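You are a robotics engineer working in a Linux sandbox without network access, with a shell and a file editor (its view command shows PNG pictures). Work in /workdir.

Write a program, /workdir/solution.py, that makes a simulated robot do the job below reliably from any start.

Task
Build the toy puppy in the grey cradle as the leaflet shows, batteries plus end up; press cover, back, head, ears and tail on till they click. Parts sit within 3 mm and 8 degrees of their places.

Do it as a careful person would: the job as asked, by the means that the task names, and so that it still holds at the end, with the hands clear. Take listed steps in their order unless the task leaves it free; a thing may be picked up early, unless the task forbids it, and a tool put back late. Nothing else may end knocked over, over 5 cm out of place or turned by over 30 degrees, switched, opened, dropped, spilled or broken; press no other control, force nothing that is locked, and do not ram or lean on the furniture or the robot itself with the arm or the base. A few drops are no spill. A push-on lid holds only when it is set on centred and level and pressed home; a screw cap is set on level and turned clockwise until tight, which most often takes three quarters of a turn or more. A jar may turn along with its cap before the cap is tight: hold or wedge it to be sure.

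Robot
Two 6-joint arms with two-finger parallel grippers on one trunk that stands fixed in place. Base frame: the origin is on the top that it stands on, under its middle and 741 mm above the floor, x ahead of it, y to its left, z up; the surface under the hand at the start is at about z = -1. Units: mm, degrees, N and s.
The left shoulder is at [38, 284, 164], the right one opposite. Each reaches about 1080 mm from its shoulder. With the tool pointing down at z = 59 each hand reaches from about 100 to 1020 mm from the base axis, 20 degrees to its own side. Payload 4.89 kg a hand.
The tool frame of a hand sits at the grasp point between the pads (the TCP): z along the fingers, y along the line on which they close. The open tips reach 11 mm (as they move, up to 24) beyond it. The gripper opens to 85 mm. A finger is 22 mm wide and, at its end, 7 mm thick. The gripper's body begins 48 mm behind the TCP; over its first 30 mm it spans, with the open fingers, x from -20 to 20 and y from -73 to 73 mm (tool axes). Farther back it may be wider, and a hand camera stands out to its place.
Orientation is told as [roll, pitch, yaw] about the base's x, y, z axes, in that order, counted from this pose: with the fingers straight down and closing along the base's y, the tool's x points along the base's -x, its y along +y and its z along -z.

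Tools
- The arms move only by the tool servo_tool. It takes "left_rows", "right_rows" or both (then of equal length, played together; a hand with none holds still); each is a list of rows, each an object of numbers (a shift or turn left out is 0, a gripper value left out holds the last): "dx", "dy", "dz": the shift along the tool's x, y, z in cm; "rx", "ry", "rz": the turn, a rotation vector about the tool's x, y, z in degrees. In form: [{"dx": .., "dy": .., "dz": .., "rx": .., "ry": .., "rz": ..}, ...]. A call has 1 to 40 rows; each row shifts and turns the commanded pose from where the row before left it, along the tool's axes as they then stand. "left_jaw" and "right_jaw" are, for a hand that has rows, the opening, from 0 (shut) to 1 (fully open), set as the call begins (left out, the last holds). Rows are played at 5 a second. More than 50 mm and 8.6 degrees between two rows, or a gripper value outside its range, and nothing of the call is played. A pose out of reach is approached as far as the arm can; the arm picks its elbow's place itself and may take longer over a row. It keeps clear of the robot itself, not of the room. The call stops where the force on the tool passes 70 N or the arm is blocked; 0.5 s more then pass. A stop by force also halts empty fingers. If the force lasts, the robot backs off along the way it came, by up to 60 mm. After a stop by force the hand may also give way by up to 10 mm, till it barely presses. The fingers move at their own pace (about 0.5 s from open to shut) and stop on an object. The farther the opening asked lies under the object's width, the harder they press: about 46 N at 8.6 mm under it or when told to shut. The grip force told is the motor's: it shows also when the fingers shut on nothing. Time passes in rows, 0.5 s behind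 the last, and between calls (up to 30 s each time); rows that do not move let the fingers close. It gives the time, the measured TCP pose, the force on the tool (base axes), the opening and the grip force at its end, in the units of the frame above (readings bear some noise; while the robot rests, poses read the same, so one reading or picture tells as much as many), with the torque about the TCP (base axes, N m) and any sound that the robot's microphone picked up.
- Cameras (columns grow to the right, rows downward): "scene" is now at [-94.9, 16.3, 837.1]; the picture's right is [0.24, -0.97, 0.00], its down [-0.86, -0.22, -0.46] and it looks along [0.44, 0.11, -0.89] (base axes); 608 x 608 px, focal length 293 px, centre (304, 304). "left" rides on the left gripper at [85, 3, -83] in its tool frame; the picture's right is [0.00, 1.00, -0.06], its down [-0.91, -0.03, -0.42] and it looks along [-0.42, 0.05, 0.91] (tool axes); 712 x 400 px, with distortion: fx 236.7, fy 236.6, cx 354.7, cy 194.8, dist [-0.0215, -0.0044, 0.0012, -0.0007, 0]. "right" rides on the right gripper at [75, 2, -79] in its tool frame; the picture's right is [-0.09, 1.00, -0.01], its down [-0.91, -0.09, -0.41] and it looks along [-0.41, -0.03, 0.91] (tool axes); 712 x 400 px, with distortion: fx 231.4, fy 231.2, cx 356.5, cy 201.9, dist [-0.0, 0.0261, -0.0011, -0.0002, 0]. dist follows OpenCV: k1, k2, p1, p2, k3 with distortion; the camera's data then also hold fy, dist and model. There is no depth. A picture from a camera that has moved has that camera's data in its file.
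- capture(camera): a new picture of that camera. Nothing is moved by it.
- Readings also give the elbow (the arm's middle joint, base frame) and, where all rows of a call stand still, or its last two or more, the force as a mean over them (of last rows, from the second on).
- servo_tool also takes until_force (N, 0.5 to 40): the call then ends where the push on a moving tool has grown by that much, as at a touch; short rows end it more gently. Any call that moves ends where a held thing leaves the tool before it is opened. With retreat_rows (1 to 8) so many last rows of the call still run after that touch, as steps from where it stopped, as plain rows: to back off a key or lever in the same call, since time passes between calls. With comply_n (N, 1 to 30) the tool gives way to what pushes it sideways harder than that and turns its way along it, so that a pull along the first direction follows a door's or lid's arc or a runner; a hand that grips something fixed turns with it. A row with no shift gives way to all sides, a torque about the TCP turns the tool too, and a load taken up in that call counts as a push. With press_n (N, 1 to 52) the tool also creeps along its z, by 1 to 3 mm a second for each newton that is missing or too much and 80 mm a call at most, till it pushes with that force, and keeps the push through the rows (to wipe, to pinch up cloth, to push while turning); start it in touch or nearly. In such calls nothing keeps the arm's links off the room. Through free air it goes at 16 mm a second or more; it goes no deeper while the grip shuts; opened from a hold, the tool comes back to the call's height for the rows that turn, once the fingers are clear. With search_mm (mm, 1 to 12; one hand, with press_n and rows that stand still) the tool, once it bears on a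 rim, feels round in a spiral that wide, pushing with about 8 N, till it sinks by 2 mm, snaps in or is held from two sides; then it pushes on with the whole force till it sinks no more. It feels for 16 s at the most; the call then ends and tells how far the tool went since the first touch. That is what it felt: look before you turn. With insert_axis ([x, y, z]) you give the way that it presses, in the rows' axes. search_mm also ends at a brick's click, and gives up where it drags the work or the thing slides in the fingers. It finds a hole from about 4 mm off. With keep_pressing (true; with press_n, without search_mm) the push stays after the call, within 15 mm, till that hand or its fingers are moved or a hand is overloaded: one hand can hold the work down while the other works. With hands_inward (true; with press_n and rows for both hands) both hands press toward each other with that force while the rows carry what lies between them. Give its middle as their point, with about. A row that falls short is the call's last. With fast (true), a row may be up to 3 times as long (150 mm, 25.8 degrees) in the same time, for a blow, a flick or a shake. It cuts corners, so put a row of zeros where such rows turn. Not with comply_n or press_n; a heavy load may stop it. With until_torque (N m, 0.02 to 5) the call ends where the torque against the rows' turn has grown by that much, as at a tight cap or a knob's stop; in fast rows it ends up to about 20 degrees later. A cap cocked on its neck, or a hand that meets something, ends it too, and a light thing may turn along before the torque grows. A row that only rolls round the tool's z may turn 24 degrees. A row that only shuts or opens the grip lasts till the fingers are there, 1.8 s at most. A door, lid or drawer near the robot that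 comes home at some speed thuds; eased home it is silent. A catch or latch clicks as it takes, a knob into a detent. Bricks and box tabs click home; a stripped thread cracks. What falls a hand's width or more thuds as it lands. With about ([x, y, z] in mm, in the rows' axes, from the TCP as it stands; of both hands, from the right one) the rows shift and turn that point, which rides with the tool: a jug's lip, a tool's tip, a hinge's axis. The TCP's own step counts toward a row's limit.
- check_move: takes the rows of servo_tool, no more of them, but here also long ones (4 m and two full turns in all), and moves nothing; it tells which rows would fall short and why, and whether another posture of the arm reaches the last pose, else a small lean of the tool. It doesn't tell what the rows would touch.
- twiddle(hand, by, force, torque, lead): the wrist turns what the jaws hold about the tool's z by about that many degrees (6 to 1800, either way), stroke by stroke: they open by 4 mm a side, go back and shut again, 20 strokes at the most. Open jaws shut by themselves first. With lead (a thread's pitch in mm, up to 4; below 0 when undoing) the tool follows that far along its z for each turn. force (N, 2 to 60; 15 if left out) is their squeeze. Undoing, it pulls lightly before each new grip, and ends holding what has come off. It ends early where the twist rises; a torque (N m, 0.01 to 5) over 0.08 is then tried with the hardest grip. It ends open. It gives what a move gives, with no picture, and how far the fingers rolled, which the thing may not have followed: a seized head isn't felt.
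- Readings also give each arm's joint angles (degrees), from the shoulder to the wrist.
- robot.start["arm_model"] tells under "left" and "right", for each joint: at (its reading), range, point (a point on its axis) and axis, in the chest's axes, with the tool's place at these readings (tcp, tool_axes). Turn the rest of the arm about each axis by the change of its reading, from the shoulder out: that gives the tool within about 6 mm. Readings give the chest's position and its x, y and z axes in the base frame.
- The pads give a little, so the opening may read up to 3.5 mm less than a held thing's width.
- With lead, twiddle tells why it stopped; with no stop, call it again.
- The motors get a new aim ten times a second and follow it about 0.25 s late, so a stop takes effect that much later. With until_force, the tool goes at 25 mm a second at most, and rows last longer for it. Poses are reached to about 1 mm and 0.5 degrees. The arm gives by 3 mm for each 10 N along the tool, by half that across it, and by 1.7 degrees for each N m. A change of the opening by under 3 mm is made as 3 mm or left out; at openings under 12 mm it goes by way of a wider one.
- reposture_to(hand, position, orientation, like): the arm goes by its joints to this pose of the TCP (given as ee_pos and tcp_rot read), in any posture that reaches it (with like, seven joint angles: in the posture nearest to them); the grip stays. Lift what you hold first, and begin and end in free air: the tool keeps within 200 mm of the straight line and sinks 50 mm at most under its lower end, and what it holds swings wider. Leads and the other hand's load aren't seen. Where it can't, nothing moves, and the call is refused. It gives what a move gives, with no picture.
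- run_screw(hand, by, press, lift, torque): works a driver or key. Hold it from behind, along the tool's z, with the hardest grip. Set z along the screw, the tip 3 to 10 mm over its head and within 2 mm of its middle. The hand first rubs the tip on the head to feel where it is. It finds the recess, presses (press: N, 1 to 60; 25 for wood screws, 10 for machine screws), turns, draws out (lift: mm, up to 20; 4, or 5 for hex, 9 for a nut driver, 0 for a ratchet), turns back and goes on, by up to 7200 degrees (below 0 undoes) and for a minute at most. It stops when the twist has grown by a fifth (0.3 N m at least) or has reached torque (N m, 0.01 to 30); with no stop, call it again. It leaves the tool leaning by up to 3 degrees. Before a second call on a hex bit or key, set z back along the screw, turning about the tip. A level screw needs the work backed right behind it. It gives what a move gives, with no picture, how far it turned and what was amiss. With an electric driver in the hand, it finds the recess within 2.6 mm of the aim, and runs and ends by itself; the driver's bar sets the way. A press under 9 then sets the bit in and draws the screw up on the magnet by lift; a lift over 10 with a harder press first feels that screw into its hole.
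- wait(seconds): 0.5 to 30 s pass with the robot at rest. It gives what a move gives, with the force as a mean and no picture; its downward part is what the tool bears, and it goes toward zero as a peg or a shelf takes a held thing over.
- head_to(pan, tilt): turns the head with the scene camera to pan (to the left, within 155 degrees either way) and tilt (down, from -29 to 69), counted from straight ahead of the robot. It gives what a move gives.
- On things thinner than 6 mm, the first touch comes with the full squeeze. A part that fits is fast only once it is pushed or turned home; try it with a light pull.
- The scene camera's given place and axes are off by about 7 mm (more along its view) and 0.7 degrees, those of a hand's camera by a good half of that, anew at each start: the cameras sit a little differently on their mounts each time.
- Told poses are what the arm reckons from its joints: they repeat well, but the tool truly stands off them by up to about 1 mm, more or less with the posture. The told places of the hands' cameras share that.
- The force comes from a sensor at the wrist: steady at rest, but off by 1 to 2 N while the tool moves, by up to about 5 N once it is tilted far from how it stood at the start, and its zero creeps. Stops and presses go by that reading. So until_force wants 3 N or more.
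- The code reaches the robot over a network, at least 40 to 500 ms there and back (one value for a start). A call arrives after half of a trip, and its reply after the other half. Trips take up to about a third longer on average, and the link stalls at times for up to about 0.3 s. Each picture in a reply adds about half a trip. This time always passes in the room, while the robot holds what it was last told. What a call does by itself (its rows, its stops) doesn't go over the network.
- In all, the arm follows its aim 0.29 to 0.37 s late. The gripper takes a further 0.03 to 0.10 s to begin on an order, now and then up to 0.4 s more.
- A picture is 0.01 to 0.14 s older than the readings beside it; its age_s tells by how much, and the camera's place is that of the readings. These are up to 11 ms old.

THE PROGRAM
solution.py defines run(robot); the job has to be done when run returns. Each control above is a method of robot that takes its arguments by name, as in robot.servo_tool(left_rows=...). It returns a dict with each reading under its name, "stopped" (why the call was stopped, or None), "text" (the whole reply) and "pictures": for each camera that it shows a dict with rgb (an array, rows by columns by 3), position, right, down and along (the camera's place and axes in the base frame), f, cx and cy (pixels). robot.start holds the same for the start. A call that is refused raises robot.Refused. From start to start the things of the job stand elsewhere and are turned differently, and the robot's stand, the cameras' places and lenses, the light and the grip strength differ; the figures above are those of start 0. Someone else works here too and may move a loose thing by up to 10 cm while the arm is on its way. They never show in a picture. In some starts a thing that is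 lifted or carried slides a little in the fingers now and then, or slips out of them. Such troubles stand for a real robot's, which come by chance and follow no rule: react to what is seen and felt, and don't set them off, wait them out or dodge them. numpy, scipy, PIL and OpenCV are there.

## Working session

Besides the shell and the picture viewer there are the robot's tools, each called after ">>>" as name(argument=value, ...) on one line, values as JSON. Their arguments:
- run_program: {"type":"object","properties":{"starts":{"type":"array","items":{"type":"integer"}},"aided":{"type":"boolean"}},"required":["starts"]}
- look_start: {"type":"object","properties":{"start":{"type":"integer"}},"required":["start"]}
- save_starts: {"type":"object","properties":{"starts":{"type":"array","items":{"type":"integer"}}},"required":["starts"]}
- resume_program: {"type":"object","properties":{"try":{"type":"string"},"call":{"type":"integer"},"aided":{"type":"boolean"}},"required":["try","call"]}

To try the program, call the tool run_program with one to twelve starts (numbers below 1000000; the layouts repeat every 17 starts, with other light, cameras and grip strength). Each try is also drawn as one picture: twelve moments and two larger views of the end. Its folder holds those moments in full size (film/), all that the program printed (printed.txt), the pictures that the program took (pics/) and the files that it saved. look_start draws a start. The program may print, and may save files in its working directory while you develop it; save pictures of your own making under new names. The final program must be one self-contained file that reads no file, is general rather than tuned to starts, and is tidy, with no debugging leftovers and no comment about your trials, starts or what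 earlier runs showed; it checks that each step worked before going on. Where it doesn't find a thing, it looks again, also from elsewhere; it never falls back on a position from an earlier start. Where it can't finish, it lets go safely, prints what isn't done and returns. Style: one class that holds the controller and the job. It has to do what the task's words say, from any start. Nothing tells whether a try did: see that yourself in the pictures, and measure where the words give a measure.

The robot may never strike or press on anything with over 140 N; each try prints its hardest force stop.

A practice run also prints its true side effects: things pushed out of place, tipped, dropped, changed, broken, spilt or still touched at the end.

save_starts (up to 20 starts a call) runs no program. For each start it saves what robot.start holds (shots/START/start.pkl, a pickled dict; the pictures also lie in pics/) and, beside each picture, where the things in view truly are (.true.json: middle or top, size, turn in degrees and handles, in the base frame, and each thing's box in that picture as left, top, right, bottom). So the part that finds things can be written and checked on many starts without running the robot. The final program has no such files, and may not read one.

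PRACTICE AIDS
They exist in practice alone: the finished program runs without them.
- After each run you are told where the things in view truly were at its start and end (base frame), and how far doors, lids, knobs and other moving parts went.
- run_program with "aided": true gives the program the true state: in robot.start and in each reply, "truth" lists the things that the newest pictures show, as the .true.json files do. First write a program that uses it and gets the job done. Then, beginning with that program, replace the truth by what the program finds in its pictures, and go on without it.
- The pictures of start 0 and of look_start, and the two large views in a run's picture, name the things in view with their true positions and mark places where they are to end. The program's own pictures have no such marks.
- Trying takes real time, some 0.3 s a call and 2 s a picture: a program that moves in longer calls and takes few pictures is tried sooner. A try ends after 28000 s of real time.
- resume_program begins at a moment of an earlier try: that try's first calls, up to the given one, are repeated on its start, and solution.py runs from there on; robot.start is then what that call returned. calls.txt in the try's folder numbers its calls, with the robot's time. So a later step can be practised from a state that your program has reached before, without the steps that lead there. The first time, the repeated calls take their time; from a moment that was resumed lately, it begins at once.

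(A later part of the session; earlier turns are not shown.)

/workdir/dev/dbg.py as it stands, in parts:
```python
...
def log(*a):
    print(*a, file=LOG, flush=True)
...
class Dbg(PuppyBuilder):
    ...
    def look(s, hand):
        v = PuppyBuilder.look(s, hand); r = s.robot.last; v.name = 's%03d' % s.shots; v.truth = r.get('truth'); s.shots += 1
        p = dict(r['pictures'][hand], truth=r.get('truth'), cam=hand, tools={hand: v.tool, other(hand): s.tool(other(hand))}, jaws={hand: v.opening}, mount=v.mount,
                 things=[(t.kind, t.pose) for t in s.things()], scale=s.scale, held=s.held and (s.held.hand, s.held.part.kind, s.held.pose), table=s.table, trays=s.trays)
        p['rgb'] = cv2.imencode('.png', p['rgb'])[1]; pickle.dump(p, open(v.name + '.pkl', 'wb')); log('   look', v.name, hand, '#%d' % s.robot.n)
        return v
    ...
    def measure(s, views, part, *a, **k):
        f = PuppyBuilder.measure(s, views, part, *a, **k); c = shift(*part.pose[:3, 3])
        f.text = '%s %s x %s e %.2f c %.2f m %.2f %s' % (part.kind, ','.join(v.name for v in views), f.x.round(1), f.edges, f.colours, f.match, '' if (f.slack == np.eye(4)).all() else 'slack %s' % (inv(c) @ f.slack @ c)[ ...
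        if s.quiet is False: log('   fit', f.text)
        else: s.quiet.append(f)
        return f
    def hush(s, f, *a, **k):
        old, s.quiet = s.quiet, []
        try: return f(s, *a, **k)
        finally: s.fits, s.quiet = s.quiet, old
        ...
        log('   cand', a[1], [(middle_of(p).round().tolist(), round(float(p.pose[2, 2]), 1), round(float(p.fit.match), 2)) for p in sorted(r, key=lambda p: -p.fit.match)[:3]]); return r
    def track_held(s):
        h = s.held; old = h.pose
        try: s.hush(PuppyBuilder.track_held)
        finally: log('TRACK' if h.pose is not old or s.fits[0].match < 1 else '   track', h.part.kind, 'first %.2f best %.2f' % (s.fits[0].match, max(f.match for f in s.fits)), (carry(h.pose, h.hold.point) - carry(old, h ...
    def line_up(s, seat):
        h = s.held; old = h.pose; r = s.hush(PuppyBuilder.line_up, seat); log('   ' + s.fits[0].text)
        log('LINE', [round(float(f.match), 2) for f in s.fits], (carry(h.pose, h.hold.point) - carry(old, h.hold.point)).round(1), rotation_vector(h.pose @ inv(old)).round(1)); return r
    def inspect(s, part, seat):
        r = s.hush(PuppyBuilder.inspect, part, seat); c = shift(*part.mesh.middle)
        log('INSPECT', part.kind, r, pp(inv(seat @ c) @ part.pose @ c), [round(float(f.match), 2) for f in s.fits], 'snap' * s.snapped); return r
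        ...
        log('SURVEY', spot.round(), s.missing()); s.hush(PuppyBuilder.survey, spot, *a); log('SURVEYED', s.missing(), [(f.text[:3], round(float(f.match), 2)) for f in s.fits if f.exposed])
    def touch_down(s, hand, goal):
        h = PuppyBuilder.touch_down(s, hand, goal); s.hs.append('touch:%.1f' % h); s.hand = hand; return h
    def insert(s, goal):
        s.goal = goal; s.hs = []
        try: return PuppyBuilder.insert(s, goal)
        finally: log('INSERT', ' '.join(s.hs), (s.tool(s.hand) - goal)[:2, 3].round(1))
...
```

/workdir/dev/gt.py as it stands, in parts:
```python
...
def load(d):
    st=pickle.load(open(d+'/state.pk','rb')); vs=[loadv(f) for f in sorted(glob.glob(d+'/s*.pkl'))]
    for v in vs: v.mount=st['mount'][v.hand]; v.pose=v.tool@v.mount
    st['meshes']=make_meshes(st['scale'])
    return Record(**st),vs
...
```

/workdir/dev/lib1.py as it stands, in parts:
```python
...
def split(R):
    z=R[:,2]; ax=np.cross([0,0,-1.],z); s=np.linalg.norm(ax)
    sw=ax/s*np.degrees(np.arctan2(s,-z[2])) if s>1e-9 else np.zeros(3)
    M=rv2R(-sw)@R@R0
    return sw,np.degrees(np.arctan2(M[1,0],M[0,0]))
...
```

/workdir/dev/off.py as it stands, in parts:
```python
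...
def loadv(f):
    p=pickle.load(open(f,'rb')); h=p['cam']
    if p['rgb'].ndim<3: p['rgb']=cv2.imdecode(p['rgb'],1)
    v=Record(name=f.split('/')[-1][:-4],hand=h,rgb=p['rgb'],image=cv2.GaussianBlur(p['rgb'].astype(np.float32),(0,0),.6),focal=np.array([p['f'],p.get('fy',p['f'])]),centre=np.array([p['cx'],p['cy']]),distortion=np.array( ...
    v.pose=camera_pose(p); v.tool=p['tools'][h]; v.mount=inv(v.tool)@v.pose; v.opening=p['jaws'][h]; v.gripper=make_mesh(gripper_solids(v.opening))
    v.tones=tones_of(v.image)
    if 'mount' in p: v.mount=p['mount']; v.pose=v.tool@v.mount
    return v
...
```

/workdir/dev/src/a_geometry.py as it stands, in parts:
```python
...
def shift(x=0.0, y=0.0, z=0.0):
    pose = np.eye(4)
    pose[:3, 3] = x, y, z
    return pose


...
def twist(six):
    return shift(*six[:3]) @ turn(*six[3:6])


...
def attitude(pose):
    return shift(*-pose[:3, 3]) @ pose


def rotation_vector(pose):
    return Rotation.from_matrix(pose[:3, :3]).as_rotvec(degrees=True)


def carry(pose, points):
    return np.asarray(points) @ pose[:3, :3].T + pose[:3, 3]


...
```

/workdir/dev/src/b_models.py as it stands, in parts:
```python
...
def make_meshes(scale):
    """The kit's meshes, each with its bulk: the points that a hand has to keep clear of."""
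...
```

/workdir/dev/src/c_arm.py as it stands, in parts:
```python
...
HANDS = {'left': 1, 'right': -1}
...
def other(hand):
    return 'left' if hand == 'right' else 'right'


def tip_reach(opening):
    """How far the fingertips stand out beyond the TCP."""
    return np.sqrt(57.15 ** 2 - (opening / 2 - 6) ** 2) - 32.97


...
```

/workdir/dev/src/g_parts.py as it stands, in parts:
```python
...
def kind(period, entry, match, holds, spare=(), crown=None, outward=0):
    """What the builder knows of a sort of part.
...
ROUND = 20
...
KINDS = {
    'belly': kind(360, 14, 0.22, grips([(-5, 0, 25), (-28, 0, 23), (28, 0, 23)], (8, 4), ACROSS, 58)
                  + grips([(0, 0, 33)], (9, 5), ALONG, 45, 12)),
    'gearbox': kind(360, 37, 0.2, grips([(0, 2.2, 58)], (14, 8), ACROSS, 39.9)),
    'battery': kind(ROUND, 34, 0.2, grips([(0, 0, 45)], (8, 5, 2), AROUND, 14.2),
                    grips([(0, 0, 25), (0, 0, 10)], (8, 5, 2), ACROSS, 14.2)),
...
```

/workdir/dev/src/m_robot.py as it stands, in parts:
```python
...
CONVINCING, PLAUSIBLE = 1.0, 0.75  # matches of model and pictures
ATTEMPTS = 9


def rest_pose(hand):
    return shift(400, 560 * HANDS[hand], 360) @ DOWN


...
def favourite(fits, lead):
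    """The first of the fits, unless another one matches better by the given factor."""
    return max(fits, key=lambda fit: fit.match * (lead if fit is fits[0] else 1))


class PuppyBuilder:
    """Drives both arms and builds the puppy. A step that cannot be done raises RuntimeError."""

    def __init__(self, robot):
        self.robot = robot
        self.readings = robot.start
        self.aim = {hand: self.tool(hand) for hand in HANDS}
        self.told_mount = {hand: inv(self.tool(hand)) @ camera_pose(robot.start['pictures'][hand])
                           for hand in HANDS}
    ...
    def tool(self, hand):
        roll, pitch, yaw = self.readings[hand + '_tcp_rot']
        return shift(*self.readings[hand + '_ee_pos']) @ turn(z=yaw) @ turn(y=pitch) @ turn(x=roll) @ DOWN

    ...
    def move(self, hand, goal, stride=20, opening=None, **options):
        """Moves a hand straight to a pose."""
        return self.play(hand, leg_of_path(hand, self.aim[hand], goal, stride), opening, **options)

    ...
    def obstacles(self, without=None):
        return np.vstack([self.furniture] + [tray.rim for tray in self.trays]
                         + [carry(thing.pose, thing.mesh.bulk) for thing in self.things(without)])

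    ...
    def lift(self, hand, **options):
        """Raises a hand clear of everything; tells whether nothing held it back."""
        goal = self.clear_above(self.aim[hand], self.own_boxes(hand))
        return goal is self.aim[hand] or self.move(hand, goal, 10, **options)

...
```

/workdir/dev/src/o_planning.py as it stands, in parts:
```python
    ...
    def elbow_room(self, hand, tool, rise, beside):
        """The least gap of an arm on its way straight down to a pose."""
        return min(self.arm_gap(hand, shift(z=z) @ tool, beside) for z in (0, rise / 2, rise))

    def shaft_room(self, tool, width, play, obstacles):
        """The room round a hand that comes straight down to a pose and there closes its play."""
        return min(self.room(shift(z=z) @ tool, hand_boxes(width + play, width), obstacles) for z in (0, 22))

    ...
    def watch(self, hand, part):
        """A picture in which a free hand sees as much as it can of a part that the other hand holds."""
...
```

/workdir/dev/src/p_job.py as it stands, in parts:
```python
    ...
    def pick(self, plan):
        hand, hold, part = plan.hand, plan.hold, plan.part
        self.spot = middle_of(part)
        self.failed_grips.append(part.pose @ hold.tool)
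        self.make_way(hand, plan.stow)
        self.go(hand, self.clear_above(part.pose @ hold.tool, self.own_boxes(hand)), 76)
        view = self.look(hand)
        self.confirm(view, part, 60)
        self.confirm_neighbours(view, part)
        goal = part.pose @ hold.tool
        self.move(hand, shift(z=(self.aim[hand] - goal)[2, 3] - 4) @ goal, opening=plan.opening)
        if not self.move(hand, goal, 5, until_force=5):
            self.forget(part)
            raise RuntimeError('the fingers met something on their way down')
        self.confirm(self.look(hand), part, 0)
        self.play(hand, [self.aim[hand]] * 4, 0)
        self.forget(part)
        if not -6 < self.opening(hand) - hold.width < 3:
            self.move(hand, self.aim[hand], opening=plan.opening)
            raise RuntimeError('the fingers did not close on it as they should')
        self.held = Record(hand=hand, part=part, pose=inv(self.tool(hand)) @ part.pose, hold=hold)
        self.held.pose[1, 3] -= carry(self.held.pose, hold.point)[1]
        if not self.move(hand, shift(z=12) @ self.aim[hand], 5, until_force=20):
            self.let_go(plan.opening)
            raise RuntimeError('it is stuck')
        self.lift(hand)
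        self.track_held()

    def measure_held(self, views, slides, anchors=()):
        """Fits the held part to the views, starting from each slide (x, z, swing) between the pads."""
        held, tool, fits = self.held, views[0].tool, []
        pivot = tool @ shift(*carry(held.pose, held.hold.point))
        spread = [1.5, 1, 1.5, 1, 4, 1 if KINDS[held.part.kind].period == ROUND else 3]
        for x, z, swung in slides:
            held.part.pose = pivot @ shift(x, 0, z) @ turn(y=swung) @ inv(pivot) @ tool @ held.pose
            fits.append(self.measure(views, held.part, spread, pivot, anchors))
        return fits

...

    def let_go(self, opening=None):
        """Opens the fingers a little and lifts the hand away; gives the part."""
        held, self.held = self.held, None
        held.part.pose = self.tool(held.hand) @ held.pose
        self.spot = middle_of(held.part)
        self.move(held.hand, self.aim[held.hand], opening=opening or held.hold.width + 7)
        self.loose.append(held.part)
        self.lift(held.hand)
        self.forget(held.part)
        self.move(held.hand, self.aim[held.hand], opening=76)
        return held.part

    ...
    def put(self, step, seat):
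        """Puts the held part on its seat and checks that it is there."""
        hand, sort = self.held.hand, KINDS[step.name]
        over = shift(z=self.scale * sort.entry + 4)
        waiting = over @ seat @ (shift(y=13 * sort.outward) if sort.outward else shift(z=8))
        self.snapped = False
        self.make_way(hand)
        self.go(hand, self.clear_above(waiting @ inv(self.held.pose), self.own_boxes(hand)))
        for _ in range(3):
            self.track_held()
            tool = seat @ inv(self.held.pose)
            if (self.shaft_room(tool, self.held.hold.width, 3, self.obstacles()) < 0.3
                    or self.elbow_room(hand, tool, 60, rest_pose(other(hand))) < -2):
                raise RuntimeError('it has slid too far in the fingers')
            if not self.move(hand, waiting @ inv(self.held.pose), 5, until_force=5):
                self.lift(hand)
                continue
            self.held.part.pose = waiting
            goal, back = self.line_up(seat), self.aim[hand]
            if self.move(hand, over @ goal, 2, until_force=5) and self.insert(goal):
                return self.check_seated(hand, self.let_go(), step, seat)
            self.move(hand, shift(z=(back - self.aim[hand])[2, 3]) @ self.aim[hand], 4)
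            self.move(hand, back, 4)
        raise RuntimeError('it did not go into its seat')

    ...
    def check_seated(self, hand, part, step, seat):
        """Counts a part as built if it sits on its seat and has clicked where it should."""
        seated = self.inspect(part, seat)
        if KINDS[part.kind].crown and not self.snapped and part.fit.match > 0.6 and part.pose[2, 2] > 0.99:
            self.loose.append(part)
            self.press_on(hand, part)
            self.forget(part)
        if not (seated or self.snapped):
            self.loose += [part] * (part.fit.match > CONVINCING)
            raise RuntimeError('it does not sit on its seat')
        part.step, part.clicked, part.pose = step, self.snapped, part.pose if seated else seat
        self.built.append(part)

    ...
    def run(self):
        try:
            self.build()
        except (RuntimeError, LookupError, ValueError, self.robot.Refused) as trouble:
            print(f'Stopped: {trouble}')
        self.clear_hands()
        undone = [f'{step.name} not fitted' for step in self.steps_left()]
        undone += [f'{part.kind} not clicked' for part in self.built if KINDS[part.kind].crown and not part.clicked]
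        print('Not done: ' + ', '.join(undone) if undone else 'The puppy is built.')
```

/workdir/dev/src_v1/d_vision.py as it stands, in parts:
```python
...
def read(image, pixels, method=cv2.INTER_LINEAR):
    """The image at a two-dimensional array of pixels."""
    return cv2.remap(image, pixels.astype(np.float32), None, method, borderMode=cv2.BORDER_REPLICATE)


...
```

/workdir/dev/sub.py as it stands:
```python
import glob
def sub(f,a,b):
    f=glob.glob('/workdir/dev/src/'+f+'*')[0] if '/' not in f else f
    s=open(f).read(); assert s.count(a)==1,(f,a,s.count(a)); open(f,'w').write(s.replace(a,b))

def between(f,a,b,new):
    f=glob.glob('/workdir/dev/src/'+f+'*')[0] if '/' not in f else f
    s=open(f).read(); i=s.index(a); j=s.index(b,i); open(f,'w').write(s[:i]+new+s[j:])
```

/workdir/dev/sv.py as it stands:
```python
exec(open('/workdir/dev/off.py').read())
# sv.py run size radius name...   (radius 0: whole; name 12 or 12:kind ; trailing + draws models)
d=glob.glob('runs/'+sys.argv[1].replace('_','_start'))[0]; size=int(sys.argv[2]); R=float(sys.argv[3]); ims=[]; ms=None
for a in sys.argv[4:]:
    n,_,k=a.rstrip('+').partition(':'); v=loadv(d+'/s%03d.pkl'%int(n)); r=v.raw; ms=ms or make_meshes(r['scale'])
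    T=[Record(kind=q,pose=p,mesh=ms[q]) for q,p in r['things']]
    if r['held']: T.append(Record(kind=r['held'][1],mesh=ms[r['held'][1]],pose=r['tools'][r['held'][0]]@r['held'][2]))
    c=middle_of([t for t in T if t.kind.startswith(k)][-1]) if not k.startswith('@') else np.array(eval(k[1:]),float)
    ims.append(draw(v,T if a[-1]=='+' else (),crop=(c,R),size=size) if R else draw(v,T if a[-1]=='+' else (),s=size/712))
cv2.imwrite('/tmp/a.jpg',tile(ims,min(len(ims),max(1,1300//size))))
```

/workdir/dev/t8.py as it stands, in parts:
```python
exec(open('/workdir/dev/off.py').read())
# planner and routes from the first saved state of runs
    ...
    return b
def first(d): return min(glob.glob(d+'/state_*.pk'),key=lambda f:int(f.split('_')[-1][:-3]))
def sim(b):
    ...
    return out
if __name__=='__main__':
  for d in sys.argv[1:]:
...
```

View /tmp/a.jpg

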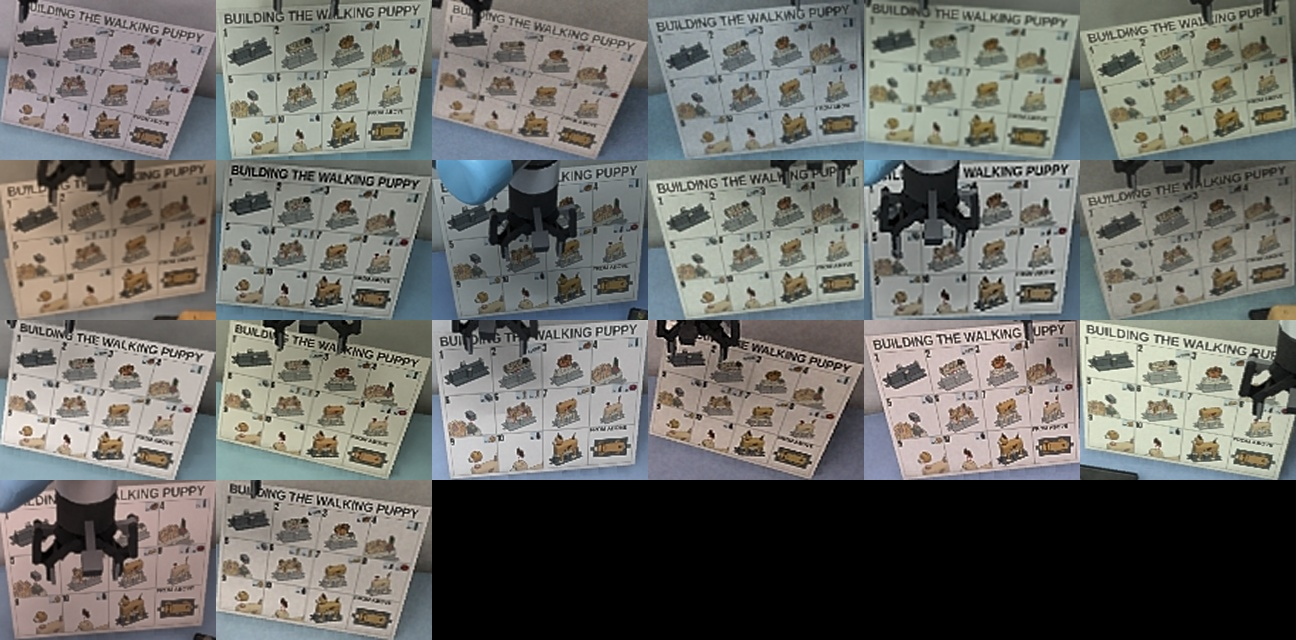

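```bash
cd /workdir && cat dev/off.py dev/tr.py; grep -h -B1 "^TRACK" runs/01[5-9]_*/log.txt runs/02*/log.txt | grep TRACK | awk '{$1=$1};1' | cut -c1-110 | head -70
```

```text
import sys,glob,pickle,time,os
os.environ.setdefault('OMP_NUM_THREADS','1')
exec(compile(''.join(open(f).read() for f in sorted(glob.glob('/workdir/dev/src/[a-z]_*.py'))),'src','exec'))
np.set_printoptions(precision=2,suppress=True,linewidth=200)
def loadv(f):
    p=pickle.load(open(f,'rb')); h=p['cam']
    if p['rgb'].ndim<3: p['rgb']=cv2.imdecode(p['rgb'],1)
    v=Record(name=f.split('/')[-1][:-4],hand=h,rgb=p['rgb'],image=cv2.GaussianBlur(p['rgb'].astype(np.float32),(0,0),.6),focal=np.array([p['f'],p.get('fy',p['f'])]),centre=np.array([p['cx'],p['cy']]),distortion=np.array(p.get('dist',np.zeros(5))),truth=p.get('truth'),raw=p)
    v.pose=camera_pose(p); v.tool=p['tools'][h]; v.mount=inv(v.tool)@v.pose; v.opening=p['jaws'][h]; v.gripper=make_mesh(gripper_solids(v.opening))
    v.tones=tones_of(v.image)
    if 'mount' in p: v.mount=p['mount']; v.pose=v.tool@v.mount
    return v
def tile(ims,c):
    h=max(i.shape[0] for i in ims); w=max(i.shape[1] for i in ims); ims=[cv2.copyMakeBorder(i,0,h-i.shape[0],0,w-i.shape[1],0) for i in ims]
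    while len(ims)%c: ims.append(ims[0]*0)
    return np.vstack([np.hstack(ims[i:i+c]) for i in range(0,len(ims),c)])
def draw(v,things=(),pts=None,s=1.,gam=.8,crop=None,size=400):
    H,W=v.rgb.shape[:2]; c=np.array([W,H])/2; sz=np.array([int(W*s),int(H*s)]); k=-s
    if crop is not None:
        P=carry(inv(v.pose),crop[0]); c=project(v,P); k=-size/2/(crop[1]*v.focal[0]/P[2]); sz=np.array([size,size])
    im=cv2.warpAffine((255*(v.rgb[...,::-1]/255.)**gam).astype(np.uint8),np.c_[np.eye(2)*k,sz/2-k*c],tuple(map(int,sz)),flags=cv2.INTER_CUBIC)
    def dots(U,col):
        for p in (U-c)*k+sz/2: cv2.circle(im,(int(p[0]*16),int(p[1]*16)),9,col,-1,cv2.LINE_AA,4)
    for i,t in enumerate(things): dots(outline(v,t.mesh,inv(v.pose)@t.pose,[o for o in things if o is not t],2.).pixels,[(0,0,255),(0,255,0),(255,0,255),(255,255,0)][i%4])
    if pts is not None: dots(project(v,carry(inv(v.pose),pts)),(0,255,255))
    cv2.putText(im,v.name,(3,12),0,.4,(0,255,255),1); return im
import sys,pickle,glob
prev={}
for f in sorted(glob.glob(sys.argv[1]+'/s*.pkl')):
    p=pickle.load(open(f,'rb')); cnt={}
    for t in p.get('truth') or []:
        cnt[t['name']]=cnt.get(t['name'],0)+1; k=(t['name'],cnt[t['name']]); v=(t['centre'],t['yaw'],t['tilt'])
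        if k in prev and prev[k]!=v and (len(sys.argv)<3 or any(a in k[0] for a in sys.argv[2:])): print(f.split('/')[-1],k,v)
        prev[k]=v
TRACK belly first 1.80 best 1.82 [0. 0.1 0.2] [0.1 0. 0. ]
TRACK belly first 0.31 best 0.35 [0. 0. 0.] [ 0. -0. 0.]
TRACK belly first 0.40 best 0.40 [0. 0. 0.] [ 0. -0. 0.]
TRACK belly first 1.73 best 1.74 [-0.2 -0.1 0.4] [-0. -0.4 -0.1]
TRACK belly first 1.44 best 1.47 [-0.1 -0. 0.2] [-0. 0.1 -0. ]
TRACK belly first 1.28 best 1.28 [-0.3 -0.2 0.1] [-0. -0.2 -0.1]
TRACK belly first 1.93 best 1.93 [-0.2 0. 0.1] [-0. 0.1 -0.1]
TRACK belly first 2.38 best 2.38 [ 0.4 -0. 1.8] [ 0.5 -0.4 -0.6]
TRACK belly first 2.39 best 2.39 [-0.5 -0.3 1.1] [-0.1 -0.1 0.1]
TRACK belly first 1.63 best 1.75 [-0.1 -0. 0.1] [-0. -0.1 0. ]
TRACK belly first 1.27 best 1.30 [-0.2 -0.2 -0. ] [ 0.1 -0.3 0.3]
TRACK belly first 1.90 best 1.90 [-0.2 0. 0.1] [-0. 0.2 -0.1]
TRACK belly first 2.27 best 2.27 [-0.5 -0. 1.6] [ 0.2 -0. -0.5]
TRACK belly first 1.75 best 1.75 [ 0.1 -0. 0.4] [ 0. -0. 0.]
TRACK belly first 1.25 best 1.25 [-0.5 -0.2 -0.4] [-0.2 -0.3 0. ]
TRACK belly first 1.91 best 1.91 [-0.2 0. 0.1] [ 0. 0.1 -0. ]
TRACK belly first 1.77 best 1.78 [-0.3 0. -0.6] [ 0.2 -0.4 0.1]
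TRACK belly first 1.83 best 1.84 [-0.1 0. 0. ] [-0.1 0.4 0. ]
TRACK gearbox first 1.82 best 1.82 [ 0.4 -0.3 -0.6] [0.3 0.4 0.1]
TRACK gearbox first 1.81 best 1.81 [-0.3 0.1 0.2] [-0.3 -0.4 -0.2]
TRACK battery first 1.73 best 1.73 [0.1 0. 0.2] [-0. -1. 0.]
TRACK battery first 1.72 best 1.73 [ 0.1 -0.1 -0.2] [0.2 1.2 0. ]
TRACK battery first 1.51 best 1.54 [0.1 0.1 0.2] [-0.3 -1.4 -0. ]
TRACK battery first 1.58 best 1.71 [-2.3 -0. 1.9] [ 0.4 1.2 -0. ]
TRACK battery first 1.81 best 1.81 [ 0. 0.1 -0.3] [-0.2 0.6 0. ]
TRACK cover first 1.62 best 1.65 [ 0.8 -0.1 -0.6] [ 0. 0.1 -0.5]
TRACK cover first 1.67 best 1.67 [0.2 0.1 0.1] [-0.2 0.3 1. ]
TRACK cover first 1.41 best 1.41 [-0.2 -0.1 0.2] [-0.2 -0.1 0.2]
TRACK cover first 1.20 best 1.20 [-0.2 -0. -0.1] [ 0.1 0.5 -0.3]
TRACK cover first 1.74 best 1.74 [ 0.4 -0.1 -0.5] [-0.1 -0.7 0.6]
TRACK left leg first 1.99 best 2.02 [0.4 0. 0.1] [ 0.2 0.3 -0.8]
TRACK left leg first 2.05 best 2.06 [-0.8 -0. 0.8] [0.1 0. 0.2]
TRACK left leg first 2.08 best 2.08 [ 0.3 0. -0.3] [-0.1 0. -0.1]
TRACK left leg first 2.12 best 2.16 [-0.2 -0. 0.3] [-0.4 0.4 0.1]
TRACK left leg first 2.03 best 2.07 [-0.2 -0.1 0.2] [-0. 0.2 0.8]
TRACK left leg first 2.06 best 2.09 [ 0.3 0. -0.7] [-0.1 0. -0.3]
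TRACK left leg first 2.10 best 2.14 [-0.1 -0.2 0.7] [-0.1 -0.5 1.4]
TRACK left leg first 1.94 best 2.02 [ 0.4 -0.2 -0.3] [ 0. 0.1 -0.5]
TRACK left leg first 2.00 best 2.01 [-0.6 0. 0.8] [ 0. 0.2 -0.7]
TRACK right leg first 2.01 best 2.08 [ 0.5 -0.1 -1. ] [-0.3 0.1 0.4]
TRACK right leg first 2.07 best 2.07 [-0.5 0.2 0.8] [-0.1 -0.1 -0.1]
TRACK right leg first 2.08 best 2.13 [ 0.7 -0. -1. ] [-0.3 0.1 0.9]
TRACK right leg first 1.99 best 2.02 [-0.4 0.1 0.7] [-0.2 -0.1 -0.1]
TRACK back first 2.15 best 2.18 [-0. 0.1 -0. ] [-0.2 0.1 0. ]
TRACK back first 1.66 best 1.70 [-0.1 0. 0. ] [ 0.2 -0.2 -0.1]
TRACK tail first 1.38 best 1.45 [ 0.6 -0.1 -0.6] [ 0.1 -0.7 -1. ]
TRACK tail first 1.72 best 1.72 [ 0.1 0. -0.1] [-0.1 0.1 0.4]
TRACK collar first 3.01 best 3.14 [-0.8 -0. 0.7] [ 0.1 -1.5 -0. ]
TRACK collar first 2.79 best 2.84 [-0.9 0. 0.9] [ 0. -0.3 -0. ]
TRACK head first 2.09 best 2.09 [ 0.1 0.1 -0.5] [-0.2 0.1 0.5]
TRACK head first 1.58 best 1.60 [-0. -0. 0.1] [ 0.1 -0.1 -0. ]
TRACK ear first 1.60 best 1.60 [ 0. -0. 0.3] [-0.1 -0.3 -0.3]
TRACK ear first 1.93 best 1.94 [-0.1 0.1 0.3] [-0.1 -0. -0.1]
TRACK ear first 1.54 best 1.72 [ 1.9 0.1 -2.4] [-0.1 -0.6 -0.4]
TRACK ear first 2.18 best 2.18 [ 0.1 -0. 0.5] [0.1 1.9 0.1]
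TRACK battery first 1.69 best 1.72 [ 0.3 -0.1 -0.1] [ 0.1 -4.7 -0. ]
TRACK cover first 0.90 best 0.99 [0. 0. 0.] [-0. -0. 0.]
TRACK cover first 1.25 best 1.26 [ 0.9 -0.2 1.9] [-0.2 2.4 -0. ]
TRACK collar first 2.00 best 2.14 [-1.5 -0.4 1.5] [ 0. -1.7 -0. ]
TRACK head first 2.01 best 2.03 [-0.5 0.3 -1.4] [-0.4 -1.4 3. ]
TRACK ear first 0.46 best 2.00 [ 1.3 -0.5 4.6] [-0. -4.3 0.3]
TRACK belly first 2.07 best 2.07 [0.1 0.2 2.3] [ 0.1 -0.4 -0. ]
TRACK right leg first 2.02 best 2.02 [ 0.4 -0.2 -1.2] [2.9 1.6 0.8]
TRACK right leg first 2.68 best 2.68 [ 0.2 -0.4 -0.9] [3.2 0.4 1.5]
TRACK battery first 2.40 best 2.45 [-0.5 -0. -0.7] [ 0.6 5.5 -0. ]
TRACK cover first 0.92 best 0.92 [0. 0. 0.] [-0. -0. -0.]
TRACK battery first 1.14 best 1.90 [-1.3 0.2 -1.5] [ 0.1 16. -0. ]
TRACK cover first 0.81 best 0.87 [0. 0. 0.] [ 0. 0. -0.]
TRACK back first 2.17 best 2.17 [-0.2 -0. 3. ] [-0.2 -0.2 -0.1]
TRACK collar first 0.93 best 0.98 [0. 0. 0.] [-0. 0. 0.]
```

```bash
cd /workdir && python3 - <<'E'
import glob,re,numpy as np,pickle
for d in sorted(glob.glob('runs/01[6-9]_*')+glob.glob('runs/02*')):
    last=''
    for l in open(d+'/log.txt'):
        l=' '.join(l.split())
        if l.startswith('look'): last=l.split()[1]
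        if l.startswith(('TRACK','LINE')):
            V=[np.array(re.findall(r'-?[\d.]+(?:e-?\d+)?',x),float) for x in re.findall(r'\[([-\d. ,e]*)\]',l)][-2:]
            if np.linalg.norm(V[0])>2.5 or np.linalg.norm(V[1])>4:
                p=pickle.load(open(f'{d}/{last}.pkl','rb')); T=p['tools'][p['held'][0]]@p['held'][2]
                t=[t for t in p.get('truth') or [] if p['held'][1] in t['name']]
                t=min(t,key=lambda t:np.linalg.norm(t['centre']-T[:3,3])) if t else None
                print(d[5:].replace('start',''),last,p['held'][1],l[:5],re.findall(r'first \S+ best \S+',l),V[0],V[1],'true tilt',t and t['tilt'],'believed before %.0f'%np.degrees(np.arccos(min(1,T[2,2]))))
E
```

```text
016_10 s048 battery TRACK ['first 1.69 best 1.72'] [ 0.3 -0.1 -0.1] [ 0.1 -4.7 -0. ] true tilt 4 believed before 1
016_10 s128 ear TRACK ['first 0.46 best 2.00'] [ 1.3 -0.5  4.6] [-0.  -4.3  0.3] true tilt 4 believed before 0
017_11 s047 battery LINE  [] [ 1.9 -0.4 -2.1] [-0.2 -0.8 -0. ] true tilt 1 believed before 0
017_14 s048 battery TRACK ['first 2.40 best 2.45'] [-0.5 -0.  -0.7] [ 0.6  5.5 -0. ] true tilt 5 believed before 1
017_15 s039 battery TRACK ['first 1.14 best 1.90'] [-1.3  0.2 -1.5] [ 0.1 16.  -0. ] true tilt 16 believed before 1
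017_15 s074 left leg LINE  [] [-2.2  0.3  2.3] [ 0.  -0.3  0.4] true tilt 1 believed before 0
017_15 s104 back TRACK ['first 2.17 best 2.17'] [-0.2 -0.   3. ] [-0.2 -0.2 -0.1] true tilt 1 believed before 1
017_15 s147 ear TRACK ['first 0.87 best 1.78'] [0.7 0.1 3. ] [-0.3 -2.7  0.4] true tilt 0 believed before 1
017_16 s021 belly TRACK ['first 0.39 best 1.77'] [-0.1 -0.   1.8] [ 1.3 30.2 -1.9] true tilt 30 believed before 0
018_14 s054 battery TRACK ['first 1.83 best 2.30'] [ 0.8 -0.1 -0. ] [ -0.4 -12.2  -0.1] true tilt 0 believed before 0
018_14 s056 battery TRACK ['first 0.95 best 1.64'] [-0.3 -0.1  0.2] [ -0.  -23.8   0. ] true tilt 26 believed before 13
020_0 s093 back TRACK ['first 2.09 best 2.09'] [0.3 0.7 3.2] [-0.4  0.4  0.3] true tilt 0 believed before 0
020_16 s108 collar TRACK ['first 2.93 best 2.95'] [-1.7 -0.2  1.9] [-0.   0.4 -0. ] true tilt 0 believed before 0
020_4 s021 belly TRACK ['first 1.83 best 1.92'] [-0.9 -0.2  3.6] [0.4 2.7 0.5] true tilt 5 believed before 0
020_4 s125 ear TRACK ['first 1.10 best 1.62'] [ 2.3 -0.2  3. ] [-0.1  2.  -0.2] true tilt 3 believed before 1
020_4 s127 ear LINE  [] [-2.2 -0.   1.3] [-0.3 -2.1  0.1] true tilt 3 believed before 0
021_37 s428 head TRACK ['first 0.62 best 1.37'] [-3.3 -0.7 -5.2] [-0.7 55.5  0.8] true tilt 2 believed before 1
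021_38 s084 battery TRACK ['first 1.31 best 1.93'] [-2.7 -0.3 -3.4] [  0.1 -38.6   0. ] true tilt 0 believed before 0
021_38 s147 left leg TRACK ['first 2.27 best 2.30'] [-0.3 -0.1 -1.2] [-4.   0.4 -1.8] true tilt 5 believed before 0
```

```bash
cd /workdir && cat > dev/t10.py <<'E'
exec(open('/workdir/dev/off.py').read())
import re
def casts(d):
    f=min(glob.glob(d+'/state_*.pk'),key=lambda f:int(f.split('_')[-1][:-3])); return pickle.load(open(f,'rb')).get('cast',dict.fromkeys(HANDS,0))
MS={}
def world(d,names):
    vs=[loadv(f'{d}/{n}.pkl') for n in names]; r=vs[0].raw; c=casts(d)
    for v in vs: v.tones=v.tones-c[v.hand]
    b=PuppyBuilder.__new__(PuppyBuilder); b.scale=r['scale']; b.meshes=ms=MS.get(d) or MS.setdefault(d,make_meshes(b.scale))
    T=[Record(kind=q,pose=p,mesh=ms[q]) for q,p in r['things']]; b.cradle=T[0]; b.built=[t for t in T[1:] if norm((t.pose-T[0].pose)[:2,3])<100]; b.loose=[t for t in T[1:] if norm((t.pose-T[0].pose)[:2,3])>=100]
    b.table=r['table']; b.trays=r['trays']; b.tool=lambda h:r['tools'][h]; b.opening=lambda h:vs[0].opening
    h,k,P=r['held']; w=vs[0].opening
    pt=min((b.scale*g.point for g in KINDS[k].grips+KINDS[k].spare),key=lambda q:norm(carry(P,q)-[0,0,tip_reach(w)-7]))
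    b.held=Record(hand=h,part=Record(kind=k,mesh=ms[k],pose=r['tools'][h]@P),pose=P,hold=Record(point=pt,width=w))
    return b,vs
def true_of(b,v):
    t=[t for t in v.truth or [] if b.held.part.kind in t['name']]
    return min(t,key=lambda t:norm(t['centre']-(v.tool@b.held.pose)[:3,3])) if t else None
tilt=lambda T:np.degrees(np.arccos(min(1,T[2,2])))
if __name__=='__main__':
  for d in sorted(glob.glob('runs/01[6-9]_*')+glob.glob('runs/02*')):
    for l in open(d+'/log.txt'):
        l=' '.join(l.split())
        if l.startswith('look'): last=l.split()[1]
        if l.lower().startswith('track'):
            f,bb=map(float,re.findall(r'first (\S+) best (\S+)',l)[0])
            b,(v,)=world(d,[last]); t=true_of(b,v)
            if bb<1.12*f and f>1 and (not t or abs(t['tilt']-tilt(b.held.part.pose))<5): continue
            H=[(x, z, sw) for sw in sorted(range(-56, 57, 8), key=abs) for x, z in ((0, 0), (3, 4), (-3, -3), (6, 8))]
            t0=tilt(b.held.part.pose); F=b.measure_held([v],H)
            s=lambda f:'m%.2f ev%3.0f c%.2f t%2.0f'%(f.match,f.evidence,f.colours,tilt(f.pose))
            print(d[5:].replace('start',''),last,b.held.part.kind[:7],'true',t and t['tilt'],'bel %.0f'%t0,'| first',s(F[0]),'| bym',s(max(F,key=lambda f:f.match)),'| byev',s(max(F,key=lambda f:f.evidence)),flush=True)
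E
python3 dev/t10.py
```

```text
016_10 s055 cover true 0 bel 0 | first m0.84 ev 13 c0.40 t 0 | bym m0.92 ev 12 c0.40 t48 | byev m0.84 ev 13 c0.40 t 0
016_10 s128 ear true 4 bel 0 | first m0.46 ev -0 c0.41 t 1 | bym m1.98 ev 13 c0.47 t 4 | byev m1.98 ev 13 c0.47 t 4
017_11 s044 battery true 1 bel 0 | first m1.92 ev 15 c0.75 t 1 | bym m2.15 ev 14 c0.70 t37 | byev m1.96 ev 15 c0.75 t 2
017_11 s132 ear true 2 bel 0 | first m1.58 ev  9 c0.70 t 1 | bym m1.67 ev 10 c0.71 t24 | byev m1.67 ev 10 c0.71 t24
017_14 s055 cover true 0 bel 0 | first m0.83 ev 20 c0.23 t 0 | bym m0.83 ev 20 c0.23 t 0 | byev m0.83 ev 20 c0.23 t 0
017_15 s039 battery true 16 bel 1 | first m1.20 ev  6 c0.57 t 3 | bym m1.99 ev 14 c0.61 t16 | byev m1.95 ev 14 c0.61 t15
017_15 s063 cover true 0 bel 0 | first m0.73 ev  8 c0.45 t 0 | bym m0.78 ev  8 c0.40 t30 | byev m0.78 ev  8 c0.40 t30
017_15 s120 collar true 0 bel 0 | first m0.90 ev  8 c0.20 t 1 | bym m0.95 ev  9 c0.20 t 2 | byev m0.95 ev  9 c0.20 t 2
017_15 s147 ear true 0 bel 1 | first m0.87 ev  2 c0.66 t 2 | bym m1.78 ev 10 c0.67 t 3 | byev m1.78 ev 10 c0.67 t 3
017_16 s021 belly true 30 bel 0 | first m0.39 ev-43 c0.78 t 2 | bym m1.78 ev 85 c0.90 t30 | byev m1.78 ev 85 c0.90 t30
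018_14 s054 battery true 0 bel 0 | first m1.83 ev 18 c0.54 t 7 | bym m2.30 ev 26 c0.57 t13 | byev m2.30 ev 26 c0.57 t13
018_14 s055 battery true 0 bel 13 | first m1.22 ev 10 c0.45 t14 | bym m1.37 ev 12 c0.36 t22 | byev m1.37 ev 12 c0.36 t22
018_14 s056 battery true 26 bel 13 | first m0.95 ev  7 c0.32 t13 | bym m1.64 ev 10 c0.46 t37 | byev m1.61 ev 15 c0.47 t26
020_12 s052 cover true 0 bel 0 | first m0.66 ev  9 c0.34 t 1 | bym m0.80 ev 11 c0.38 t41 | byev m0.80 ev 11 c0.38 t41
020_16 s052 cover true 0 bel 0 | first m0.72 ev 16 c0.35 t 0 | bym m0.89 ev 20 c0.40 t44 | byev m0.89 ev 20 c0.40 t44
020_16 s131 ear true 0 bel 1 | first m0.78 ev  4 c0.28 t 0 | bym m0.78 ev  4 c0.28 t 0 | byev m0.78 ev  4 c0.28 t 0
020_4 s044 battery true 0 bel 0 | first m1.41 ev  7 c0.69 t 0 | bym m1.73 ev 10 c0.62 t46 | byev m1.73 ev 10 c0.62 t46
020_4 s053 cover true 0 bel 0 | first m1.00 ev 13 c0.74 t 0 | bym m1.01 ev 13 c0.74 t 2 | byev m0.88 ev 14 c0.74 t57
020_4 s125 ear true 3 bel 1 | first m1.19 ev  4 c0.76 t 4 | bym m1.67 ev  7 c0.84 t 2 | byev m1.56 ev  9 c0.82 t48
020_7 s053 cover true 0 bel 0 | first m1.36 ev 22 c0.74 t 1 | bym m1.57 ev 25 c0.76 t48 | byev m1.57 ev 25 c0.76 t48
021_37 s428 head true 2 bel 1 | first m0.62 ev -9 c0.82 t 1 | bym m1.37 ev 16 c0.81 t55 | byev m1.37 ev 16 c0.81 t55
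021_37 s429 head true 33 bel 90 | first m1.17 ev 12 c0.81 t89 | bym m1.30 ev 17 c0.85 t96 | byev m1.29 ev 24 c0.80 t130
021_38 s084 battery true 0 bel 0 | first m1.31 ev  6 c0.68 t 0 | bym m1.93 ev 12 c0.60 t39 | byev m1.93 ev 12 c0.60 t39
021_38 s085 battery true 38 bel 0 | first m1.80 ev 12 c0.65 t 1 | bym m1.99 ev 14 c0.64 t38 | byev m1.96 ev 14 c0.63 t37
021_39 s058 battery true 90 bel 88 | first m0.80 ev  5 c0.14 t90 | bym m0.90 ev  6 c0.14 t76 | byev m0.90 ev  6 c0.14 t76
021_39 s059 battery true 3 bel 0 | first m1.94 ev 12 c0.87 t 3 | bym m2.24 ev 16 c0.86 t11 | byev m2.24 ev 16 c0.86 t11
021_39 s067 battery true 1 bel 1 | first m1.76 ev 13 c0.69 t 2 | bym m2.33 ev 21 c0.70 t 0 | byev m2.33 ev 21 c0.70 t 0
021_39 s162 right l true 10 bel 1 | first m2.02 ev 33 c0.84 t 1 | bym m2.02 ev 33 c0.84 t 1 | byev m2.02 ev 33 c0.84 t 1
```

```bash
cd /workdir && python3 dev/sv.py 021_37 215 60 427:head+ 428+ 429+ && cp /tmp/a.jpg /tmp/b.jpg && python3 dev/sv.py 018_14 215 45 054+ 055+ 056+ && python3 -c "
import cv2,numpy as np
cv2.imwrite('/tmp/a.jpg',np.hstack([cv2.imread('/tmp/b.jpg'),cv2.imread('/tmp/a.jpg')]))"; grep -n -B14 -A12 "look s428" runs/021_start37/log.txt | cut -c1-190 | awk '{$1=$1};1'
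```

```text
1634- #1062 t4082 r 24 [200.1 -24.2 97.1] lean [0. 0.] yaw -30.5 err [ 0.4 -0.6 0.2] F [-0.2 1.59 -2.2 ] w 76.0
1635- look s425 right #1063
1636- fit head s425 x [ 0.3 -0.1 0. 0. 0. 0.1] e 0.42 c 0.90 m 1.74
1637- cand head [([211.0, -30.0, 24.0], 1.0, 1.78), ([191.0, -18.0, 24.0], 1.0, 0.99), ([198.0, -36.0, 24.0], 1.0, 0.54)]
1638- #1064 t4083 r 1 [200.5 -24.3 93.3] lean [0. 0.] yaw -30.4 err [ 0. 0.4 -0. ] F [-0.4 1.6 -2. ] w 72.0
1639- #1065 t4087 r 13 [200.5 -24.3 32.1] lean [0. 0.] yaw -30.4 err [ 0.2 -0.2 -0.1] F [-0.5 1.7 -1.8] w 72.0 {'until_force': 5}
1640- look s426 right #1066
1641- fit head s426 x [-0. -0.1 0. 0. 0. 0.4] e 0.54 c 0.91 m 2.23
1642- #1067 t4089 r 4 [200.7 -24.5 32. ] lean [-0.4 -0.1] yaw -30.4 err [0. 0.1 0.2] F [-0.55 1.52 -1.85] w 52.7
1643- #1068 t4090 r 3 [200.7 -24.4 44.2] lean [-0.4 -0.1] yaw -30.4 err [ 0. -0.1 0.1] F [-0.3 1.8 -3.4] w 52.7 {'until_force': 20}
1644- #1069 t4092 r 2 [200.7 -24.5 54.3] lean [-0.4 -0.1] yaw -30.4 err [-0.1 0. 0.3] F [-0.7 1.2 -2.8] w 52.7
1645- look s427 right #1070
1646- track head first 2.42 best 2.42 [0. 0. 0.] [0. 0. 0.]
1647- #1071 t4101 r 36 [335.8 165.1 214.3] lean [ 0.5 -0.4] yaw 87.9 err [ 0.4 -0. 0.3] F [-0.43 1.65 -2.94] w 52.5
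1648: look s428 right #1072
1649-TRACK head first 0.62 best 1.37 [-3.3 -0.7 -5.2] [-0.7 55.5 0.8]
1650-TROUBLE #1072 RuntimeError('it has slid too far in the fingers')
1651-STATE recover 1072
1652- #1073 t4103 r 3 [336.2 165.1 234.6] lean [ 0.8 -0.2] yaw 87.6 err [ 0. 0.1 -0.6] F [-0.3 1.4 -3.4] w 52.5
1653- #1075 t4115 r 46 [179.4 92.5 80.6] lean [29.2 17.7] yaw -58.7 err [ 0.7 -0.9 0.9] F [-0.5 1.6 -2.4] w 52.1
1654- look s429 right #1076
1655-TRACK head first 1.17 best 1.30 [ 0.1 -0.3 -2.3] [-0.3 -1.5 -1. ]
1656- #1077 t4117 r 4 [179.2 93.6 65.7] lean [30.3 18.8] yaw -59.6 err [ 0.6 0.3 -0.3] F [-0.6 1. -2.4] w 52.1 {'until_force': 5}
1657- #1078 t4120 r 17 [179.8 93.9 41.4] lean [30. 18.4] yaw -59.5 err [-0.3 0.2 11.3] F [ 0.2 1.3 -1.3] w 52.1 {'until_force': 4} NOT stopped in row 12 (right hand): FORCE; the comma
1658- #1079 t4122 r 1 [179.8 93.9 52.7] lean [30. 18.4] yaw -59.5 err [-0.2 0.2 0. ] F [-0.18 1.09 -1.59] w 65.5
1659- #1080 t4124 r 8 [179.6 94.1 122.7] lean [30. 18.8] yaw -59.7 err [-1. -0.3 0.2] F [-0.6 1.2 -2.7] w 65.5
1660- #1081 t4125 r 1 [178.6 93.8 122.9] lean [30. 18.8] yaw -59.7 err [0. 0. 0.] F [-0.49 0.97 -2.7 ] w 76.9
```

View /tmp/a.jpg

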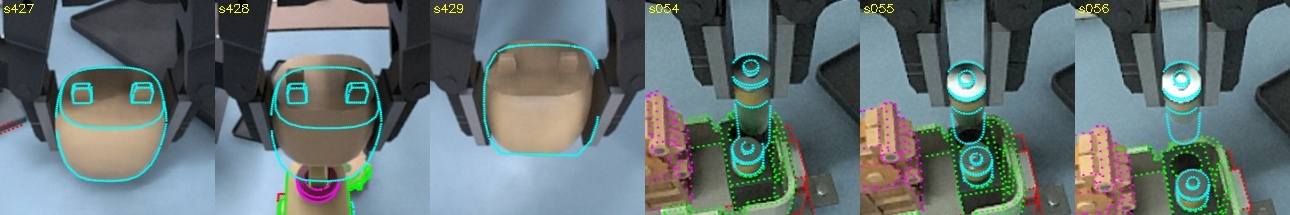

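```bash
cd /workdir && cp -r dev/src dev/src_v2 && python3 - <<'E'
import sys; sys.path.insert(0,'dev')
from sub import *
between('p_','    def measure_held(','    def let_go(','''    def measure_held(self, views, pose, slip, anchors=()):
        """Fits the held part to the views, starting from a pose that has slipped between the pads."""
        part = self.held.part
        pivot = shift(*carry(pose, self.held.hold.point)) @ attitude(views[0].tool)
        part.pose = pivot @ twist(slip) @ inv(pivot) @ pose
        spread = [1.5, 1, 1.5, 1, 4, 1 if KINDS[part.kind].period == ROUND else 3]
        return self.measure(views, part, spread, pivot, anchors)

    def track_held(self, exactly=False):
        """Sees how the held part lies in the fingers, also with the other camera if asked or in doubt."""
        held, own = self.held, self.look(self.held.hand)
        pose = own.tool @ held.pose
        fits = [self.measure_held([own], pose, slip) for slip in SLIPS]
        held.part.pose, best = pose, favourite(fits, 1.12)
        steady = best is fits[0] and best.match > PLAUSIBLE and norm(best.x[:3]) < 2 and norm(best.x[3:]) < 3
        if steady and not exactly:
            return best
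        if not self.stowed and (side := self.watch(other(held.hand), held.part)):
            guesses = [pose] + [fit.pose for fit in distinct(fits)[:0 if steady else 6]]
            best = favourite([self.measure_held([own, side], guess, (-depth, 0, depth, 0, 0, 0),
                                                [self.cradle, *self.built])
                              for guess in guesses for depth in (0, 2.5, -2.5, 5, -5)], 1.05)
        else:
            best = favourite(fits, 2)
        if best.match < 0.4:
            raise RuntimeError('it does not lie in the fingers as it should')
        held.part.pose, held.pose = best.pose, inv(own.tool) @ best.pose
        return best

''')
between('p_','    def line_up(','    def touch_down(','''    def line_up(self, seat, exactly):
        """The tool pose that brings the held part onto its seat, as the cameras see the two."""
        slack, held = self.track_held(exactly).slack, self.held
        tool = seat @ inv(held.pose)
        if (self.shaft_room(tool, held.hold.width, 3, self.obstacles()) < 0.3 * (not exactly)
                or self.elbow_room(held.hand, tool, 60, rest_pose(other(held.hand))) < -2):
            raise RuntimeError('it has slid too far in the fingers')
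        return slack @ tool

''')
between('p_','''            self.track_held()
            tool = seat''','''            if self.move(hand, over @ goal''','''            self.line_up(seat, False)
            if not self.move(hand, waiting @ inv(self.held.pose), 5, until_force=5):
                self.lift(hand)
                continue
            goal, back = self.line_up(seat, True), self.aim[hand]
''')
sub('p_','''            self.loose += [part] * (part.fit.match > CONVINCING)
''','''            if part.fit.match > CONVINCING:
                self.loose.append(part)
''')
sub('p_','except (RuntimeError, LookupError, ValueError, self.robot.Refused) as trouble:\n            print(f\'Stopped','except Exception as trouble:\n            print(f\'Stopped')
sub('m_','ATTEMPTS = 9\n','''ATTEMPTS = 12
SLIPS = [(slid, 0, slid, 0, swung, 0) for swung in sorted(range(-56, 57, 8), key=abs)
         for slid in (0, 3.5, -3.5, 7, -7)] + [(0, 0, 0, rolled, 0, 0) for rolled in (8, -8, 16, -16)]
''')
sub('m_','''class PuppyBuilder:''','''def distinct(fits):
    """The fits, best first, without those that only repeat a better one."""
    kept = []
    for fit in sorted(fits, key=lambda fit: -fit.match):
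        gaps = [inv(better.pose) @ fit.pose for better in kept]
        if all(norm(gap[:3, 3]) + norm(rotation_vector(gap)) > 7 for gap in gaps):
            kept.append(fit)
    return kept


class PuppyBuilder:''')
between('/workdir/dev/dbg.py','    def track_held(','    def inspect(','''    def track_held(s, exactly=False):
        h = s.held; old = h.pose; r = None
        try: r = s.hush(PuppyBuilder.track_held, exactly); return r
        finally:
            n = len(SLIPS); d = (carry(h.pose, h.hold.point) - carry(old, h.hold.point)).round(1), rotation_vector(h.pose @ inv(old)).round(1)
            if exactly and len(s.fits) <= n + 5:
                if r: log('   ' + r.text)
                log('LINE', [round(float(f.match), 2) for f in s.fits[n:] or s.fits[:1]], *d)
            else: log('TRACK' if h.pose is not old or not r else '   track', h.part.kind, 'first %.2f best %.2f' % (s.fits[0].match, max(f.match for f in s.fits[:n])), 'X' * exactly, 'stereo %.2f %.2f' % (s.fits[n].match, max(f.match for f in s.fits[n:])) if len(s.fits) > n else '', *d)
''')
E
grep -n "shaft_room(tool, held" dev/src/p_job.py
```

```text
136:        if (self.shaft_room(tool, held.hold.width, 3, self.obstacles()) < 0.3 * (not exactly)
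```

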